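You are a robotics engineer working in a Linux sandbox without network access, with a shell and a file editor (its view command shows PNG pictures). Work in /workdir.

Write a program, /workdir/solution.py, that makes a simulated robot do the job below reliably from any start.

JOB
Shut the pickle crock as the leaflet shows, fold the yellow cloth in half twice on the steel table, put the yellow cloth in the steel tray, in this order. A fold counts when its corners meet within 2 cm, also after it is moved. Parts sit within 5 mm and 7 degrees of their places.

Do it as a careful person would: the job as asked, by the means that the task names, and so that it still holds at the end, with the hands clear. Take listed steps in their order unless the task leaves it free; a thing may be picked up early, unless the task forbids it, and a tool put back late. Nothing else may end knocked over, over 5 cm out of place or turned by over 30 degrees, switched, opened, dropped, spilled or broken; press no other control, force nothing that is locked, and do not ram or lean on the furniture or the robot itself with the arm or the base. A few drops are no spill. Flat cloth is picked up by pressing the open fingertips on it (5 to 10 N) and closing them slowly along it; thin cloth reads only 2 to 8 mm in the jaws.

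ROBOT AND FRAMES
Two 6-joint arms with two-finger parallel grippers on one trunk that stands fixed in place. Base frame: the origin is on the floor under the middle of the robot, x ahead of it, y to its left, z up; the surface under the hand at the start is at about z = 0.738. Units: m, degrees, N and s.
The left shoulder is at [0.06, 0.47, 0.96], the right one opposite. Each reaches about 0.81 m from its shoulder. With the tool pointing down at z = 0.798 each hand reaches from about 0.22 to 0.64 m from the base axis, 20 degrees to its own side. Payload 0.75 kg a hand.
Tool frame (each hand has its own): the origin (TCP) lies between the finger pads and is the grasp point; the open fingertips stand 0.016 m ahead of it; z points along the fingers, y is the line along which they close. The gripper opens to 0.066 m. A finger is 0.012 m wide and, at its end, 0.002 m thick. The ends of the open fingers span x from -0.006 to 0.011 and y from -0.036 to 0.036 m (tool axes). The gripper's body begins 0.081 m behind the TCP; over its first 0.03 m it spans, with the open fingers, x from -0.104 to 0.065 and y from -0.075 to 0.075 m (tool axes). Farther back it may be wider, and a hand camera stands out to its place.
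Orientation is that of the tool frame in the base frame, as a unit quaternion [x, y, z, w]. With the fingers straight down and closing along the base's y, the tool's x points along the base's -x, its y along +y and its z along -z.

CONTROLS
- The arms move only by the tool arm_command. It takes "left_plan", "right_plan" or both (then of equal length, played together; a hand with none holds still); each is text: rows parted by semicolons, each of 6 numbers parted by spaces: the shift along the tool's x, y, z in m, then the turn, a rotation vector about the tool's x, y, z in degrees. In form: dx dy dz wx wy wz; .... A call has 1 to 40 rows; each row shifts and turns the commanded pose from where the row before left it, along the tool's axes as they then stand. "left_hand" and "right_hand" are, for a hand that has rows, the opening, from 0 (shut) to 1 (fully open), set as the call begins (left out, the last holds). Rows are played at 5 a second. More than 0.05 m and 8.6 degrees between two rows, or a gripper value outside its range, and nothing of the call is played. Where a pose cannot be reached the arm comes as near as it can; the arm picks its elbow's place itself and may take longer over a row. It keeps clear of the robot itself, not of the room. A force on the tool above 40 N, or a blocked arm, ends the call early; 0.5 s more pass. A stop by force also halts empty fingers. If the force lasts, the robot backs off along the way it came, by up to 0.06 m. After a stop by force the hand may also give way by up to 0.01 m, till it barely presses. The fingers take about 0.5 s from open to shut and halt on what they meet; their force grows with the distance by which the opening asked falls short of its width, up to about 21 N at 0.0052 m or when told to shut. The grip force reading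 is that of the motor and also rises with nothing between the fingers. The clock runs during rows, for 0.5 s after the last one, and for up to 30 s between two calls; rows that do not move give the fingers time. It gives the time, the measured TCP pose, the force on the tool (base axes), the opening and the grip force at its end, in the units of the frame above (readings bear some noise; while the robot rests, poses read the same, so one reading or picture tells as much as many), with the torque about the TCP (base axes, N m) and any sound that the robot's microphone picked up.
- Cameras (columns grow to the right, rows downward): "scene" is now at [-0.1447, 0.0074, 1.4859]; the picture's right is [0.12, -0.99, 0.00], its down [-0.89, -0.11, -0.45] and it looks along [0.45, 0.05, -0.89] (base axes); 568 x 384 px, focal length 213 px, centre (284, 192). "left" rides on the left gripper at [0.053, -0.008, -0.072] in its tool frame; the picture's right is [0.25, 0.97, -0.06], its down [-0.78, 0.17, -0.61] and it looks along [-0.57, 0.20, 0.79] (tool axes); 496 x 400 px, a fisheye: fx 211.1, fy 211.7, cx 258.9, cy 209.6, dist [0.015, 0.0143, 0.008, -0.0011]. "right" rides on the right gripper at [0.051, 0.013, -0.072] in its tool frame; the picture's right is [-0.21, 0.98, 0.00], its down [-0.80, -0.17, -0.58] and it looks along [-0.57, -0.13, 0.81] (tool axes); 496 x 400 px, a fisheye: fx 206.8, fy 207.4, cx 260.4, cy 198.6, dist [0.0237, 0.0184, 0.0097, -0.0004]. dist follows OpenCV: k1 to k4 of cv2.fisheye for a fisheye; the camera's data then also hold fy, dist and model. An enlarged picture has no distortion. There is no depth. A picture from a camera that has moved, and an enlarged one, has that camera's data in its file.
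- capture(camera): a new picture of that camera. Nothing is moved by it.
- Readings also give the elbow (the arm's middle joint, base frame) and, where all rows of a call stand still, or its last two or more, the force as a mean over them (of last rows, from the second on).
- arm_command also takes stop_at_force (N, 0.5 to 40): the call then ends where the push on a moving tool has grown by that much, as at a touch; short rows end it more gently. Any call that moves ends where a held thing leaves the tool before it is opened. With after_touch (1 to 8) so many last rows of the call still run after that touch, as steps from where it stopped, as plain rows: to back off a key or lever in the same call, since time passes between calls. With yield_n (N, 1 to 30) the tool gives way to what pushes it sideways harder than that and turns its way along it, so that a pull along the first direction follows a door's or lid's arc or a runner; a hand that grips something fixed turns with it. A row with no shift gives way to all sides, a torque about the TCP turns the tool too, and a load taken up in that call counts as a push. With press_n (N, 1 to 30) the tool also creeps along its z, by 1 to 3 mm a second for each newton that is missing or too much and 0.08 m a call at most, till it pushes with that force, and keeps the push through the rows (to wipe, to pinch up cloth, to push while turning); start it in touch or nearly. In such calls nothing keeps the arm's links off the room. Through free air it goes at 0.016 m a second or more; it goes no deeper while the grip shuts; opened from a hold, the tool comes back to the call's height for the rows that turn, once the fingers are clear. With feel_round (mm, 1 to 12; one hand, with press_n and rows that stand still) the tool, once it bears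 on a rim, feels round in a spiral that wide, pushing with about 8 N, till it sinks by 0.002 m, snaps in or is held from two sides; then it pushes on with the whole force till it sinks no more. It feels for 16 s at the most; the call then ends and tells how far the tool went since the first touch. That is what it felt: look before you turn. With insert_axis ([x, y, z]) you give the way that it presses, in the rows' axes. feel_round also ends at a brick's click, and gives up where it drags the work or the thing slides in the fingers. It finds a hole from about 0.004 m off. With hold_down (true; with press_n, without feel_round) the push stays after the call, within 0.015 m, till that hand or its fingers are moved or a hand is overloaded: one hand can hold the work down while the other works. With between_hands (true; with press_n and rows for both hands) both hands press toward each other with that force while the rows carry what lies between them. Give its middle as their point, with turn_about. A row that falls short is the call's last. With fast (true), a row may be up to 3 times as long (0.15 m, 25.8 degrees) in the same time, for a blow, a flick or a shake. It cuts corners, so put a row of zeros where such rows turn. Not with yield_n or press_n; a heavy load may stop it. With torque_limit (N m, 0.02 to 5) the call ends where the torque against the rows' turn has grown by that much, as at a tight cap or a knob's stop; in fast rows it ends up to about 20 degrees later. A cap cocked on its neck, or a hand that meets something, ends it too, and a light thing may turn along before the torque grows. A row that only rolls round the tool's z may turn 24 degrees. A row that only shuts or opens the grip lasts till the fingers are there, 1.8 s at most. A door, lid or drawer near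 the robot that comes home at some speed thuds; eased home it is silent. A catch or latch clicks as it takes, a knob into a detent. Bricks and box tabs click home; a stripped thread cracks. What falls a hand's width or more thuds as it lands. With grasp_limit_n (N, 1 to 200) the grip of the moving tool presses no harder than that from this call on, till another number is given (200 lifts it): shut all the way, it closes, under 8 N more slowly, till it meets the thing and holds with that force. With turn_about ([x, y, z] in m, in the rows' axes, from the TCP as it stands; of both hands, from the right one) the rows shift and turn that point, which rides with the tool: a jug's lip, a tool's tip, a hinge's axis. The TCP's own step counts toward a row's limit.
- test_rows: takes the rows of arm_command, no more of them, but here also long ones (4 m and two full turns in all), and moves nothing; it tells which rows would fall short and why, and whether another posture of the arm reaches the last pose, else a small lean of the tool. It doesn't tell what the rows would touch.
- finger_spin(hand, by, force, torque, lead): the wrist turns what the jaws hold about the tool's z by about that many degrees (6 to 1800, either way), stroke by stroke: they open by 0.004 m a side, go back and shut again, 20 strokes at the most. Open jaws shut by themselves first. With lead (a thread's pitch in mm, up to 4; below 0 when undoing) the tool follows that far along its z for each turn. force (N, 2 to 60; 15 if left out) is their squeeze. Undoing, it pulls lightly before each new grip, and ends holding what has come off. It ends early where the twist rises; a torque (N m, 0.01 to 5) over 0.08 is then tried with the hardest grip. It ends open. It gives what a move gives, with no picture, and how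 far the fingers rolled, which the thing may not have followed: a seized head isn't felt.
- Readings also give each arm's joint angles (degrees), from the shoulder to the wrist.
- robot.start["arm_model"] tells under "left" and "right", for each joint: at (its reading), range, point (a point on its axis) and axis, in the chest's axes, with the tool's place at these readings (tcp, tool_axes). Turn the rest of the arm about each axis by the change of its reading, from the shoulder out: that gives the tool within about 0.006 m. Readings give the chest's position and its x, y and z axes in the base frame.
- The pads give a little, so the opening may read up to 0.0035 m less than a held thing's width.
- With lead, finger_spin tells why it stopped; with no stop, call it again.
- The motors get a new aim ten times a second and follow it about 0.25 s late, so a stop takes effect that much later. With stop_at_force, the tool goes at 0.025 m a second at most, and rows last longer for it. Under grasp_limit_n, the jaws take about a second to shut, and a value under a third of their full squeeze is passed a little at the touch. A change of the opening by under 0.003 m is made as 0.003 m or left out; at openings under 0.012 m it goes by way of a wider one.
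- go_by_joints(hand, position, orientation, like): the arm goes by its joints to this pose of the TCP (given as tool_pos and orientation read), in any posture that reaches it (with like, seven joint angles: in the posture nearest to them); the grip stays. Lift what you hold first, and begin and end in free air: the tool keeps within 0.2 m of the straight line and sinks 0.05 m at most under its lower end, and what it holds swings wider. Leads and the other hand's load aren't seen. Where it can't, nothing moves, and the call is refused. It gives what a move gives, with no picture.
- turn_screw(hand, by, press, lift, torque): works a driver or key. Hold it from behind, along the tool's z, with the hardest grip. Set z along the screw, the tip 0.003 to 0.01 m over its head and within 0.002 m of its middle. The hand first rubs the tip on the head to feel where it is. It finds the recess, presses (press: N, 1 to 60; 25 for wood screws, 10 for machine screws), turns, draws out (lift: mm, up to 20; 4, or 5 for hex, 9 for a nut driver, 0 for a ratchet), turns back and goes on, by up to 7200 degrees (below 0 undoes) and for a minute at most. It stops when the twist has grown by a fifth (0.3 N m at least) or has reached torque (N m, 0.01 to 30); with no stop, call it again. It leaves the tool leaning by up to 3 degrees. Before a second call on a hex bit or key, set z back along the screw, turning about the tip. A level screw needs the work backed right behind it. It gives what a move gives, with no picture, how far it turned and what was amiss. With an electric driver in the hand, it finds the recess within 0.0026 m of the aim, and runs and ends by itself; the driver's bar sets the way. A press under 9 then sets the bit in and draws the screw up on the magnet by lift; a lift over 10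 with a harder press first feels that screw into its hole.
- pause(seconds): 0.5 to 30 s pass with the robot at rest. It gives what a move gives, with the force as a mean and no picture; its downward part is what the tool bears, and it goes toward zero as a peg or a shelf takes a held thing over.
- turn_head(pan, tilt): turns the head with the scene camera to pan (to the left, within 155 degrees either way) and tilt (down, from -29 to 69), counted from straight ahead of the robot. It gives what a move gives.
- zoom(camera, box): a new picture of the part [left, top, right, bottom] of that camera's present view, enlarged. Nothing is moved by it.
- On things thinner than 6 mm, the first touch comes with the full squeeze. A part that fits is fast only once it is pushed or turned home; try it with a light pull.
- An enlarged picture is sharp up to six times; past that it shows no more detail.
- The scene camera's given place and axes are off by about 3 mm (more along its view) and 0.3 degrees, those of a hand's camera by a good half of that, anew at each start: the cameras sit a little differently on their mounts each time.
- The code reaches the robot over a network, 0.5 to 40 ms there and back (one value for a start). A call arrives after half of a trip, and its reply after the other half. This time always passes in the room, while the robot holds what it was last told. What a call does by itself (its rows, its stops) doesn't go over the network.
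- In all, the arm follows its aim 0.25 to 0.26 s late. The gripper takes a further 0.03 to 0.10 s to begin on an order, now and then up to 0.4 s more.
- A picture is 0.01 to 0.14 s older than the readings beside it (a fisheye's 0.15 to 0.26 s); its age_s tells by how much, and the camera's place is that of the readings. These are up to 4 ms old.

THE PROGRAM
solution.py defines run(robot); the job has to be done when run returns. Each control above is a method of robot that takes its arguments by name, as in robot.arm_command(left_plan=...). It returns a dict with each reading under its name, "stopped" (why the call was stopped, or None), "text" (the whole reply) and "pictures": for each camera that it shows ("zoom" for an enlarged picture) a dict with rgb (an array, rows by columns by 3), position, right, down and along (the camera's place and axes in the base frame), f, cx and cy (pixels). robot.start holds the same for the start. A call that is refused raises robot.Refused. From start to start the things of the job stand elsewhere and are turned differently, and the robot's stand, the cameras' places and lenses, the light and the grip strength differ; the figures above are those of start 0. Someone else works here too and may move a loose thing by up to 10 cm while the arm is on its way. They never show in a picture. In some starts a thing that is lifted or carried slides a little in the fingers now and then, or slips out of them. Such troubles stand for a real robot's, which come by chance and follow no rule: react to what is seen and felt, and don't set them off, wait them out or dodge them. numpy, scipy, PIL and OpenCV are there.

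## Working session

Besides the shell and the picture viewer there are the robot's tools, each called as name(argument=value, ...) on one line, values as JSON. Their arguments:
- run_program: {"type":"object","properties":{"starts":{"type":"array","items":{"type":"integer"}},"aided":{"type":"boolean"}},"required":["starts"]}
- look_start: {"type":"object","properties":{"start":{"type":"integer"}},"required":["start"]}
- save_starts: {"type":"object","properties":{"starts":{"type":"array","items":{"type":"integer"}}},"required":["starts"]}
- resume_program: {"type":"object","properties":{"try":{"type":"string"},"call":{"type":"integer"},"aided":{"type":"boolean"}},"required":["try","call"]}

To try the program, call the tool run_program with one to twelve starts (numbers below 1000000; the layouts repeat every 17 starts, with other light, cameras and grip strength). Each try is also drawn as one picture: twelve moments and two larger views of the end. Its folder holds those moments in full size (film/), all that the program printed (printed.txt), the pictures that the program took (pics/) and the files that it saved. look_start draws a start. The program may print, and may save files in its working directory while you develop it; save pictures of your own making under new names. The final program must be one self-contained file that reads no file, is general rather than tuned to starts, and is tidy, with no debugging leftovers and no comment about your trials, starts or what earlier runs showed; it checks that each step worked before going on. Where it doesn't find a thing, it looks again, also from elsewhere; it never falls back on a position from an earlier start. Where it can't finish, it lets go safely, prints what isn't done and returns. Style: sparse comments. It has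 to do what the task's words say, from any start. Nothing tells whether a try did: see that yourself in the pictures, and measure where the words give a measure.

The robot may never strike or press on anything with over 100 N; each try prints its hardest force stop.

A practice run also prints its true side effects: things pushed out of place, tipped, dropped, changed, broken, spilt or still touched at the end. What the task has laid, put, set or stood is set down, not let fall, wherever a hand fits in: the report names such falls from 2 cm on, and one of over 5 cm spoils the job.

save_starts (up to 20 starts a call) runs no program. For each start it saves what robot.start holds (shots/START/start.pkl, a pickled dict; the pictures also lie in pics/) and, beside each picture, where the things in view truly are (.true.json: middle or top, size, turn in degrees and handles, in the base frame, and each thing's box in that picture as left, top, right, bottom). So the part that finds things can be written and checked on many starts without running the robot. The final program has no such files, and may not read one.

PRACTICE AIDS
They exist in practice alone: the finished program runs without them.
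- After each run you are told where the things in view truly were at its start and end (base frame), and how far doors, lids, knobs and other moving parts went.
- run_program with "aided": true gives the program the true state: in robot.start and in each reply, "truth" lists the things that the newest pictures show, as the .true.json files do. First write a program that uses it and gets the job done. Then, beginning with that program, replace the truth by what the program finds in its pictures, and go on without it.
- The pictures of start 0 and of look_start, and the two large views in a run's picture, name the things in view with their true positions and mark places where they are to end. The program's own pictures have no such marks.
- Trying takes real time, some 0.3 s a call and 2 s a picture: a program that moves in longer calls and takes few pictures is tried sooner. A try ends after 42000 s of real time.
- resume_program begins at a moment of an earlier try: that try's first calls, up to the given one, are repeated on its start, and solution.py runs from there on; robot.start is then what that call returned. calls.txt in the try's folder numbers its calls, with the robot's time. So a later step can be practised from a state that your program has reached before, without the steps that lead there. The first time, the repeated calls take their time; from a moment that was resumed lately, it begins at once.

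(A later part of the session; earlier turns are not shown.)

View /workdir/v/a.png

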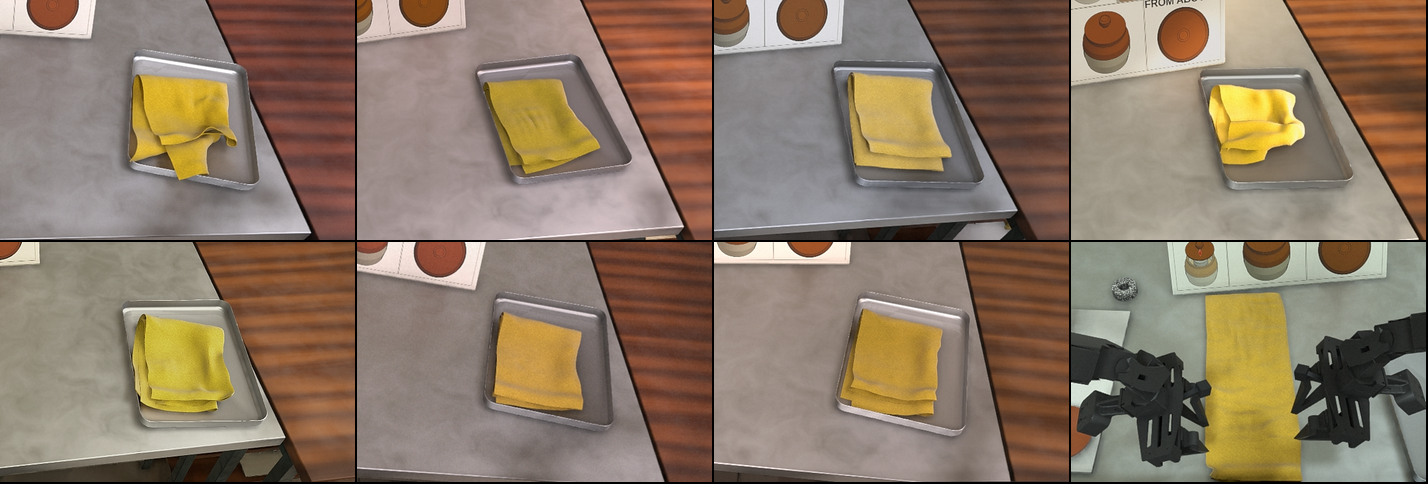

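```bash
cd /workdir; ls; ls dev; cat dev/m_motion.py
```

```text
__pycache__
dev
pics
runs
shots
solution.py
start0
v
a1.py
a10.py
a11.py
a12.py
a13.py
a14.py
a15.py
a16.py
a17.py
a18.py
a19.py
a2.py
a20.py
a3.py
a4.py
a5.py
a6.py
a7.py
a8.py
a9.py
base.py
cal.pkl
dd
env.py
f1.py
f2.py
ids.py
kin.py
last.py
lay.py
lg.py
m_cloth.py
m_motion.py
m_scene.py
m_vision.py
mk
mont.py
o1.txt
o2.txt
old
rec.py
show.py
survey.py
t1.py
t10.py
t11.py
t12.py
t13.py
t14.py
t15.py
t16.py
t17.py
t18.py
t19.py
t2.py
t20.py
t21.py
t22.py
t23.py
t24.py
t25.py
t26.py
t27.py
t28.py
t3.py
t4.py
t5.py
t6.py
t7.py
t8.py
t9.py
x.py
"""Shuts the pickle crock, folds the yellow cloth twice and lays it in the steel tray."""
from dataclasses import dataclass
from functools import cached_property
from itertools import product

import cv2
import numpy as np
from scipy import ndimage as ndi
from scipy.optimize import least_squares
from scipy.spatial.transform import Rotation as Rot

UP = np.array([0.0, 0.0, 1.0])
DOWN = Rot.from_quat([0, 1, 0, 0])
HANDS = ("left", "right")

# Arm and gripper (m)
UPPER_ARM, FOREARM, HAND_LENGTH = 0.30588, 0.3, 0.19975
TIP = 0.016
FULL_OPENING = 0.066
HAND_BOXES = (((-0.024, 0.024), 0.045, (-0.081, -0.035)), ((-0.036, 0.036), 0.075, (-0.105, -0.081)),
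              ((-0.036, 0.036), 0.036, (-0.235, -0.105)), ((0.045, 0.068), 0.022, (-0.095, -0.06)),
              ((-0.117, -0.07), 0.024, (-0.135, -0.085)))
HAND_POINTS = np.array([point for x, y, z in HAND_BOXES
                        for point in product(np.linspace(*x, 4), np.linspace(-y, y, 9), np.linspace(*z, 4))])


class Setback(Exception):
    """A step did not work out."""


# ---------------------------------------------------------------- geometry

def length(v):
    return np.linalg.norm(v, axis=-1)


def unit(v):
    return v / np.maximum(length(v), 1e-12)[..., None]


def level(v):
    return v * np.array([1.0, 1.0, 0.0])


def at_height(p, z):
    return np.array([p[0], p[1], z])


def heading(v):
    return np.arctan2(v[1], v[0])


def direction(angle):
    return np.array([np.cos(angle), np.sin(angle), 0.0])


def wrap(angle, period=2 * np.pi):
    return (angle + period / 2) % period - period / 2


def attitude(yaw, lean=0.0):
    """Fingers down, closing across the heading `yaw`, their tips swung along it by `lean`."""
    return Rot.from_euler("ZY", [yaw, -lean]) * DOWN


def grid(centre, yaw, half_x, half_y, cell):
    a, b = np.meshgrid(np.arange(-half_x, half_x, cell), np.arange(-half_y, half_y, cell), indexing="ij")
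    return centre + a[..., None] * direction(yaw) + b[..., None] * direction(yaw + np.pi / 2)


def box_corners(centre, yaw, size):
    return np.array([centre + direction(yaw) * size[0] * a / 2 + direction(yaw + np.pi / 2) * size[1] * b / 2
                     for a, b in ((-1, -1), (1, -1), (1, 1), (-1, 1))])


# ---------------------------------------------------------------- motion

class Arm:
    """One arm. `pos` and `rot` are its calibrated pose; `reading` and `aim` are in the motors' terms."""

    def __init__(self, name, start):
        self.name = name
        self.side = 1 if name == "left" else -1
        self.shoulder = np.add(start["chest position"], start["arm_model"][name]["point"][1])
        self.errors = np.zeros(17)
        self.lead = np.zeros(3)
        self.read(start)
        self.aim = self.reading

    def read(self, reply):
        self.reading = np.array(reply[self.name + "_tool_pos"], float), Rot.from_quat(reply[self.name + "_orientation"])
        self.pos, self.rot = self.corrected(*self.reading)
        self.force = np.array(reply.get(self.name + "_mean force", reply[self.name + "_wrist_force"]))
        self.push, self.torque = self.force[2], np.array(reply[self.name + "_ft_torque"])
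        self.width = reply[self.name + "_gripper_width"]

    def links(self, pos, rot):
        wrist = pos - HAND_LENGTH * rot.apply(UP)
        out = wrist - self.shoulder
        span = min(length(out), UPPER_ARM + FOREARM - 1e-6)
        slope = np.arccos(unit(out)[2]) - np.arccos((UPPER_ARM ** 2 + span ** 2 - FOREARM ** 2) / (2 * UPPER_ARM * span))
        return self.shoulder + UPPER_ARM * (np.sin(slope) * unit(level(out)) + np.cos(slope) * UP), wrist

    def error_basis(self, pos, rot):
        """How joint offsets, sag, and shifts of tool and base move the tool: one twist a column."""
        elbow, wrist = self.links(pos, rot)
        axes = rot.as_matrix().T
        across, fore = unit(np.cross(UP, wrist - self.shoulder)), unit(wrist - elbow)
        hinges = [(UP, self.shoulder), (across, self.shoulder), (across, elbow), (fore, wrist),
                  (unit(np.cross(fore, axes[2])), wrist), *((axis, pos) for axis in axes)]
        turns = [np.r_[np.cross(axis, pos - point), axis] for axis, point in hinges]
        ahead = np.cross(across, UP)
        sags = [turns[1] * (unit(elbow - self.shoulder) @ ahead - 0.5), turns[2] * (fore @ ahead - 1),
                turns[4] * (axes[2] @ ahead)]
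        return np.transpose(turns + sags + [np.r_[axis, 0, 0, 0] for axis in (*axes, *np.eye(3))])

    def likely_errors(self):
        """Maps unit normals to the arm's own errors, which mostly cancel at the fingertips."""
        spread = np.r_[0.025, 0.015, 0.02, 0.04, 0.035, 0.003, 0.003, 0.05, [0.005] * 3, [0.0015] * 3]
        shift = self.error_basis(np.array([0.42, 0.22 * self.side, 0.88]), attitude(-0.3 * self.side))[:3, :14] / 0.002
        return np.linalg.cholesky(np.linalg.inv(np.diag(spread ** -2) + shift.T @ shift))

    def corrected(self, pos, rot):
        twist = self.error_basis(pos, rot) @ self.errors
        return pos + twist[:3], Rot.from_rotvec(twist[3:]) * rot

    def uncorrected(self, pos, rot):
        raw = pos, rot
        for _ in range(3):
            twist = self.error_basis(*raw) @ self.errors
            raw = pos - twist[:3], Rot.from_rotvec(-twist[3:]) * rot
        return raw

    def reaches(self, pos, rot, spare=0.012):
        pos, rot = self.uncorrected(pos, rot)
        pos = pos + spare * unit(level(pos - self.shoulder))
        elbow, wrist = self.links(pos, rot)
        return (length(wrist - self.shoulder) < UPPER_ARM + FOREARM and elbow[2] > self.shoulder[2] + 0.05
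                and unit(wrist - elbow) @ rot.apply(UP) > -0.53)

    def bearing(self, pos):
        return heading(pos - self.shoulder)


class Body:
    """Moves the arms through poses given in the base frame."""

    RUN_UP = ((-0.008, 0.025), (-0.008, 0.025), (-0.003, 0.025), (0.0015, 0.02), (0.0015, 0.012), (0, 0.005), (0, 0))

    def __init__(self, robot):
        self.robot = robot
        self.arms = self.left, self.right = [Arm(name, robot.start) for name in HANDS]

    def send(self, rows, still=False, **options):
        """Plays up to 40 commanded poses an arm."""
        for arm, poses in rows.items():
            steps = []
            for pos, rot in poses:
                back = arm.aim[1].inv()
                steps.append([*back.apply(pos - arm.aim[0]), *(back * rot).as_rotvec(degrees=True)])
                arm.aim = pos, rot
            options[arm.name + "_plan"] = ";".join(" ".join(f"{v:.6f}" for v in step) for step in steps)
        reply = self.robot.arm_command(**options)
        for arm in self.arms:
            arm.read(reply)
        short = [arm for arm in rows if f"{arm.name} hand out of reach" in reply["text"]]
        failed = reply["stopped"] or short and not still
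        for arm in rows if failed else short:
            arm.aim, arm.lead = arm.reading, np.zeros(3)
        if failed and not still:
            raise Setback(reply["stopped"] or "a pose is out of reach")

    def move(self, paths, speed=0.18, rest=0, opening=None, **options):
        """Takes each arm through its list of poses; the lists are equally long and run in step."""
        step = speed / 5
        turn = min(0.14, 5 * step)
        rows = {arm: [arm.aim] for arm in paths}
        for goals in zip(*paths.values()):
            legs = []
            for arm, (pos, rot) in zip(paths, goals):
                (here, held), (pos, rot) = rows[arm][-1], arm.uncorrected(pos, rot)
                legs.append((arm, here, held, pos + arm.lead - here, (held.inv() * rot).as_rotvec()))
            count = int(np.ceil(max(max(length(d) / step, length(w) / turn, 1) for *_, d, w in legs)))
            for arm, here, held, d, w in legs:
                rows[arm] += [(here + d * k, held * Rot.from_rotvec(w * k)) for k in np.arange(1, count + 1) / count]
        rows = {arm: poses[1:] + poses[-1:] * rest for arm, poses in rows.items()}
        if opening is not None:
            options.update({arm.name + "_hand": opening / FULL_OPENING for arm in paths})
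        for first in range(0, max(map(len, rows.values())), 40):
            self.send({arm: poses[first:first + 40] for arm, poses in rows.items()}, **options)

    def drag(self, paths, speed=0.05):
        """Moves on with the present lead over the true pose, and so with the present push."""
        leads = {arm: arm.lead for arm in paths}
        for arm in paths:
            arm.lead = arm.aim[0] - arm.reading[0]
        self.move({arm: [(pos, arm.aim[1] * arm.reading[1].inv() * rot) for pos, rot in poses] for arm, poses in paths.items()},
                  speed, rest=2)
        for arm in paths:
            arm.lead = leads[arm]

    def shift(self, offsets, speed=0.05, rest=0):
        count = int(np.ceil(max(max(length(d) for d in offsets.values()) * 5 / speed, 1)))
        shares = np.minimum(np.arange(1, count + rest + 1) / count, 1)
        self.send({arm: [(arm.aim[0] + d * k, arm.aim[1]) for k in shares] for arm, d in offsets.items()})

    def grip(self, arms, opening, rows=3, force=200):
        self.send({arm: [arm.aim] * rows for arm in arms}, still=True, grasp_limit_n=force,
                  **{arm.name + "_hand": opening / FULL_OPENING for arm in arms})

    def settle(self, goals, within=0.0015, tries=5):
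        """Comes down onto the goals by the same short run-up until the joints' friction is made up for."""
        for _ in range(tries):
            aside = {arm: direction(arm.bearing(pos) + np.pi / 2) for arm, (pos, _) in goals.items()}
            self.move({arm: [(pos + y * aside[arm] + z * UP, rot) for y, z in self.RUN_UP]
                       for arm, (pos, rot) in goals.items()}, speed=0.12, rest=2)
            misses = {arm: pos - arm.pos for arm, (pos, _) in goals.items()}
            goals = {arm: goal for arm, goal in goals.items() if length(misses[arm] * [1, 1, 0.2]) > within}
            if not goals:
                return
            for arm in goals:
                arm.lead = np.clip(arm.lead + 0.8 * misses[arm], -0.015, 0.015)
```

```bash
cd /workdir/dev; cat m_vision.py m_scene.py
```

```text
# ---------------------------------------------------------------- pictures

LEAST_STEP = {"light": 0.04, "line": 0.03, "warm": 0.07, "yellow": 0.1, "stone": 0.15}


class View:
    """A picture, its camera, and the maps in which edges are sought."""

    def __init__(self, picture, distance=0.25):
        self.rgb = picture["rgb"]
        self.given = (np.array(picture["position"], float),
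                      Rot.from_matrix(np.transpose([picture[k] for k in ("right", "down", "along")])))
        self.pos, self.axes = self.given[0], self.given[1].as_matrix()
        self.focal = np.array([picture["f"], picture.get("fy", picture["f"])])
        self.centre = np.array([picture["cx"], picture["cy"]]) - 0.5
        self.fisheye = picture.get("dist") if picture.get("model") == "fisheye" else None
        self.size = np.array(self.rgb.shape[1::-1])
        self.scale = picture["f"] / distance
        soft = cv2.GaussianBlur(self.rgb.astype(np.float32), (0, 0), 0.8)
        red, green, blue = np.moveaxis(soft, 2, 0)
        self.dark = (soft.max(2) < 0.27 * np.percentile(soft.max(2), 90)).astype(np.float32)
        self.light = np.log(soft.mean(2) + 15)
        self.warm = 2 * (red - blue) / (red + blue + 30)
        self.yellow = 2 * (np.minimum(red, green) - blue) / (green + blue + 30)
        self.ruddy = (red - green) / np.maximum(red - blue, 10)

    @cached_property
    def stone(self):
        """About 1 where the picture is speckled, 0 on plain faces, steps and thin lines."""
        def disc(width):
            return cv2.getStructuringElement(cv2.MORPH_ELLIPSE, (2 * round(width * self.scale / 2) + 3,) * 2)

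        grain = disc(0.0035)
        speckle = cv2.morphologyEx(self.light, cv2.MORPH_CLOSE, grain) - cv2.morphologyEx(self.light, cv2.MORPH_OPEN, grain)
        speckle = cv2.morphologyEx(cv2.morphologyEx(speckle, cv2.MORPH_CLOSE, grain), cv2.MORPH_OPEN, disc(0.007))
        return cv2.GaussianBlur(np.clip(speckle / 0.25 - 0.4, 0, 1), (0, 0), 1.0)

    def correct(self, about, twist):
        turn = Rot.from_rotvec(twist[3:])
        self.pos, self.axes = about + twist[:3] + turn.apply(self.given[0] - about), (turn * self.given[1]).as_matrix()

    def lens(self, angle):
        return angle * (1 + sum(k * angle ** (2 * i + 2) for i, k in enumerate(self.fisheye)))

    def pixel(self, points):
        q = (np.asarray(points) - self.pos) @ self.axes
        if self.fisheye is None:
            return q[..., :2] / np.maximum(q[..., 2:], 1e-4) * self.focal + self.centre
        angle = np.arctan2(length(q[..., :2]), q[..., 2])[..., None]
        return unit(q[..., :2]) * self.lens(np.minimum(angle, 1.6)) * self.focal + self.centre

    def ray(self, pixels):
        m = (np.asarray(pixels, float) - self.centre) / self.focal
        return unit(np.concatenate([m, np.ones_like(m[..., :1])], -1)) @ self.axes.T

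    def point(self, pixels, z):
        d = self.ray(pixels)
        return self.pos + d * (z - self.pos[2]) / np.minimum(d[..., 2:], -1e-3)

    def shows(self, pixels, margin=3):
        return np.all((pixels > margin) & (pixels < self.size - 1 - margin), axis=-1)


class Eyes:
    """Takes pictures of places given in the base frame."""

    def __init__(self, robot, body):
        self.robot = robot
        self.scene = View(robot.start["pictures"]["scene"])
        self.riding = {}
        for arm in body.arms:
            view = self.riding[arm] = View(robot.start["pictures"][arm.name])
            view.pos, view.axes = arm.rot.inv().apply(view.pos - arm.pos), arm.rot.inv().as_matrix() @ view.axes

    def capture(self, camera):
        return View(self.robot.capture(camera=camera)["pictures"][camera])

    def turn_head(self, pan, tilt):
        self.robot.turn_head(pan=pan, tilt=tilt)
        self.robot.pause(seconds=0.5)
        self.scene = self.capture("scene")

    def zoom(self, point, half_width, arm=None):
        """An enlarged picture from the scene camera, or from that arm's."""
        camera = self.riding[arm] if arm else self.scene
        point = arm.rot.inv().apply(point - arm.pos) if arm else point
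        distance = length(point - camera.pos) if arm else (point - camera.pos) @ camera.axes[:, 2]
        half = np.minimum(camera.focal * half_width / distance * [1, 1 if arm else 0.676], camera.size / 2)
        middle = np.clip(camera.pixel(point), half, camera.size - half)
        reply = self.robot.zoom(camera=arm.name if arm else "scene", box=[int(v) for v in (*middle - half, *middle + half)])
        view = View(reply["pictures"]["zoom"], distance)
        if arm:
            view.correct(arm.reading[0], arm.error_basis(*arm.reading) @ arm.errors)
        return view


def sample(image, pixels):
    return ndi.map_coordinates(image, [pixels[..., 1], pixels[..., 0]], order=1, mode="nearest")


def polygon_edge(corners, count=30):
    """Points and tangents along a polygon that runs counter-clockwise."""
    sides = np.roll(corners, -1, 0) - corners
    share = np.linspace(0.06, 0.94, count)[None, :, None]
    return (corners[:, None] + share * sides[:, None]).reshape(-1, 3), np.repeat(unit(sides), count, 0)


def round_edge(view, foot, axis, profile, hole=False, count=60):
    """The outline of a turned shape, or of a bore, given as circles of (radius, height)."""
    angle = np.linspace(0, 2 * np.pi, count, endpoint=False)[:, None]
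    first = unit(np.cross([0, 1, 0], axis))
    out = np.cos(angle) * first + np.sin(angle) * np.cross(axis, first)
    (radii, heights), eye, sign = np.transpose(profile), view.pos - foot, -1 if hole else 1
    best = (sign * (radii - (out @ eye)[:, None]) / (eye @ axis - heights)).argmax(1)
    return foot + radii[best, None] * out + heights[best, None] * axis, sign * np.cross(axis, out)


def edge_normals(view, points, tangents):
    at = view.pixel(points)
    along = unit(view.pixel(points + 1e-4 * tangents) - at)
    return at, along[..., ::-1] * [-1, 1]


def find_edges(view, points, tangents, kind, reach):
    """For each model point the strongest fall of a map across the edge: pixels, normals, validity."""
    at, normal = edge_normals(view, points, tangents)
    steps = np.arange(-reach - 1, reach + 2.0)
    line = at[:, None] + steps[None, :, None] * normal[:, None]
    profile = sample(getattr(view, "light" if kind == "line" else kind), line)
    fall = profile[:, :-2] - profile[:, 2:]
    fall = abs(fall) if kind == "line" else fall
    best = fall.argmax(1)
    good = (best > 0) & (best < 2 * reach)
    best = np.clip(best, 1, 2 * reach - 1)
    a, b, c = (fall[np.arange(len(best)), best + k] for k in (-1, 0, 1))
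    hit = at + (best - reach + np.clip(0.5 * (a - c) / (a - 2 * b + c - 1e-9), -1, 1))[:, None] * normal
    good &= (b > LEAST_STEP[kind]) & view.shows(hit) & (sample(view.dark, hit + 4 * normal) < 0.5)
    return hit, normal, good


def edge_misses(view, points, found):
    hit, normal, good = found
    return ((view.pixel(points) - hit) * normal).sum(1)[good]


def robust(miss, scale):
    return np.sign(miss) * np.sqrt(np.log1p((miss / scale) ** 2))


def fit_edges(views, model, guess, spread, reaches=(10, 6, 3, 3), start=None):
    """Fits model(x, view) -> [(points, tangents, map)]; returns x and the share of points that agree."""
    guess, spread = np.array(guess, float), np.array(spread, float)
    x = guess if start is None else start
    for reach in reaches:
        found = [[find_edges(v, *edge, reach) for edge in model(x, v)] for v in views]

        def misses(x):
            return np.concatenate([edge_misses(v, edge[0], f) for v, fs in zip(views, found)
                                   for edge, f in zip(model(x, v), fs)])

        scaled = least_squares(lambda s: np.r_[robust(misses(guess + s * spread), reach / 4), s],
                               (x - guess) / spread, max_nfev=10).x
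        x = guess + scaled * spread
    return x, np.sum(abs(misses(x)) < reach / 2) / sum(len(f[2]) for fs in found for f in fs)


def find_rectangle(view, centre, span, size, signed, avoid):
    """The best place and yaw for a level rectangle's outline near `centre`."""
    cell, best = 0.003, (-np.inf, None, None)
    half = np.round(np.array(size[:2]) / cell / 2).astype(int)
    light = ndi.grey_closing(view.light, 9) if signed else view.light
    for yaw in np.radians(np.arange(-45, 45.1, 1.5)):
        points = grid(centre, yaw, *span, cell)
        pixels = view.pixel(points)
        top = sample(light, pixels)
        plain = view.shows(pixels) & (sample(avoid, pixels) < 0.5)
        score = 0
        for axis in (0, 1):
            slope = np.gradient(top, axis=axis) * plain
            for side in (-1, 1):
                edge = np.clip(-side * slope, -0.03, 0.03) if signed else np.minimum(abs(slope), 0.08)
                edge = ndi.uniform_filter1d(edge, int(1.8 * half[1 - axis]), 1 - axis, mode="constant")
                edge = ndi.shift(edge, -side * half[axis] * np.eye(2)[axis], order=0)
                score = score + np.sqrt(np.maximum(ndi.maximum_filter1d(edge, 3, axis) + 0.3 * edge, 0))
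        at = np.unravel_index(score.argmax(), score.shape)
        if score[at] > best[0]:
            best = (score[at], points[at], yaw)
    return best[1:]


# ---------------------------------------------------------------- the table

BOARD = (0.33, 0.21, 0.008)
TRAY = (0.275, 0.21, 0.022)
WORK_AREA = np.array([0.5, 0.0, 0.74])
HEAD_POSES = ((0, 52), (10, 47), (-10, 58))
CALIBRATION_POSES = (((0.35, 0.19, 1.02), -0.6, 0.0), ((0.34, 0.14, 0.93), -0.7, 0.0), ((0.47, 0.17, 0.92), -1.0, 0.4),
                     ((0.53, 0.21, 0.94), -1.6, 0.0), ((0.34, 0.33, 0.95), -0.5, 0.0))


class Bench:
    """The robot at the table. Places are in the frame of the scene camera, to which both hands are calibrated."""

    def __init__(self, robot):
        self.body = Body(robot)
        self.eyes = Eyes(robot, self.body)

    def park(self, arms=None):
        """Takes the hands up and out of the scene camera's view."""
        self.body.move({arm: [(at_height(arm.pos - 0.03 * unit(level(arm.pos - arm.shoulder)), max(arm.pos[2], 0.92)), arm.rot),
                              (np.array([0.32, 0.58 * arm.side, 1.03]), DOWN)] for arm in arms or self.body.arms},
                       speed=0.22, rest=1)

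    def survey(self):
        for pan, tilt in HEAD_POSES:
            try:
                self.park()
                self.eyes.turn_head(pan, tilt)
                wide = self.eyes.zoom(WORK_AREA, 0.68)
                self.learn_colours(wide)
                self.find_board(wide)
                self.calibrate([(*polygon_edge(box_corners(self.board, self.board_yaw, BOARD)), "light"),
                                self.cloth_edge(self.eyes.zoom(self.cloth_rim(wide).mean(0), 0.3))])
                return
            except Setback as setback:
                trouble = setback
        raise trouble

    def learn_colours(self, wide):
        pixels = wide.pixel(grid(WORK_AREA, 0, 0.25, 0.5, 0.01))
        self.bare_warm, self.bare_yellow = (np.percentile(sample(image, pixels), 33) for image in (wide.warm, wide.yellow))

    def coloured(self, view):
        return ndi.maximum_filter((view.warm > self.bare_warm + 0.3).astype(np.float32), 5)

    def find_board(self, wide):
        """The work board's size in the picture gives the table's height."""
        centre, yaw = find_rectangle(wide, WORK_AREA + BOARD[2] * UP, (0.45, 0.7), BOARD, True, self.coloured(wide))
        x, share = fit_edges([self.eyes.zoom(centre - [0.015, 0, 0], 0.29)],
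                             lambda x, view: [(*polygon_edge(box_corners(x[:3], x[3], BOARD)), "light")],
                             [*centre, yaw], [0.02, 0.02, 0.01, 0.1])
        self.board, self.board_yaw, self.table = x[:3], x[3], x[2] - BOARD[2]
        self.near_edge = self.board[0] + self.board[1] * np.tan(self.board_yaw) - BOARD[0] / 2 - 0.037
        if share < 0.4 or abs(self.table - WORK_AREA[2]) > 0.025:
            raise Setback("the work board is not in sight")

    def find_tray(self):
        rim = self.table + TRAY[2]
        wide = self.eyes.zoom(WORK_AREA, 0.68)
        centre, yaw = find_rectangle(wide, np.array([0.5, -np.sign(self.board[1]) * 0.3, rim]), (0.4, 0.4), TRAY, False,
                                     self.coloured(wide))
        x, share = fit_edges([self.eyes.zoom(centre, 0.23)],
                             lambda x, view: [(*polygon_edge(box_corners(at_height(x, rim), x[2], TRAY)), "line")],
                             [*centre[:2], yaw], [0.03, 0.03, 0.1], (6, 4, 4))
        if share < 0.3:
            raise Setback("the steel tray is not in sight")
        return at_height(x, self.table), x[2]

    def cloth_mask(self, view):
        alike = (view.yellow > self.bare_yellow + 0.27) & (view.ruddy < 0.47) & (view.dark < 0.5)
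        labels, count = ndi.label(ndi.binary_opening(alike, iterations=2))
        if not count:
            raise Setback("no yellow cloth is in sight")
        core = labels == 1 + np.bincount(labels.ravel(), (0.47 - view.ruddy).ravel())[1:].argmax()
        return ndi.binary_fill_holes(ndi.binary_dilation(core, iterations=3, mask=alike))

    def cloth_rim(self, view, height=0.002):
        contours = cv2.findContours(self.cloth_mask(view).astype(np.uint8), cv2.RETR_EXTERNAL, cv2.CHAIN_APPROX_NONE)[0]
        return view.point(max(contours, key=len)[:, 0], self.table + height)

    def cloth_edge(self, view):
        points = ndi.gaussian_filter1d(self.cloth_rim(view), 1.5, axis=0, mode="wrap")
        tangents = unit(np.roll(points, -3, 0) - np.roll(points, 3, 0))
        hit, _, good = find_edges(view, points, tangents, "yellow", 3)
        return view.point(hit, points[0, 2])[good][::10], tangents[good][::10], "yellow"

    def calibrate(self, edges):
        """Finds each arm's errors from how its camera sees edges that the scene camera has placed."""
        arms, views = self.body.arms, []
        for pos, yaw, lean in CALIBRATION_POSES:
            self.body.move({arm: [(np.multiply(pos, [1, arm.side, 1]), attitude(yaw * arm.side, lean))] for arm in arms},
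                           speed=0.22, rest=2, opening=FULL_OPENING)
            for arm in arms:
                view = self.eyes.capture(arm.name)
                view.arm, view.tool, view.basis = arm, arm.reading[0], arm.error_basis(*arm.reading)
                views.append(view)

        # The unknowns: fourteen for each arm, three for the scene camera's shift.
        mixing = {arm: np.zeros((17, 31)) for arm in arms}
        for k, arm in enumerate(arms):
            mixing[arm][:14, 14 * k:14 * k + 14] = arm.likely_errors()
            mixing[arm][14:, 28:] = 0.007 * np.eye(3)

        def model(x, view):
            view.correct(view.tool, view.basis @ mixing[view.arm] @ x)
            return edges

        def contrast(view, twist):
            view.correct(view.tool, twist)
            total = 0
            for points, tangents, kind in edges:
                at, normal = edge_normals(view, points, tangents)
                fall = sample(getattr(view, kind), at - 5 * normal) - sample(getattr(view, kind), at + 5 * normal)
                total += np.clip(fall, 0, 0.3)[(sample(view.dark, at + 5 * normal) < 0.5) & view.shows(at)].sum()
            return total

        x = np.zeros(31)
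        twists = [np.r_[0, 0, 0, turn] for turn in product(np.radians(np.arange(-6, 6.1, 1.5)), repeat=3)]
        for first, second in zip(views[:2], views[2:4]):
            twist = max(twists, key=lambda t: contrast(first, t) + contrast(second, t))
            x[:28] += np.linalg.pinv(first.basis @ mixing[first.arm][:, :28]) @ twist
        for count, reaches in ((4, (12, 8, 5)), (len(views), (12, 8, 5, 3))):
            x, share = fit_edges(views[:count], model, np.zeros(31), np.ones(31), reaches, start=x)
        dbg('calib', round(share, 2), x[28:] * 7, round(length(x), 1))
        if share < 0.25:
            raise Setback("the cameras do not agree on the table")
        for arm in arms:
            arm.errors = mixing[arm] @ x
            arm.pos, arm.rot = arm.corrected(*arm.reading)
```

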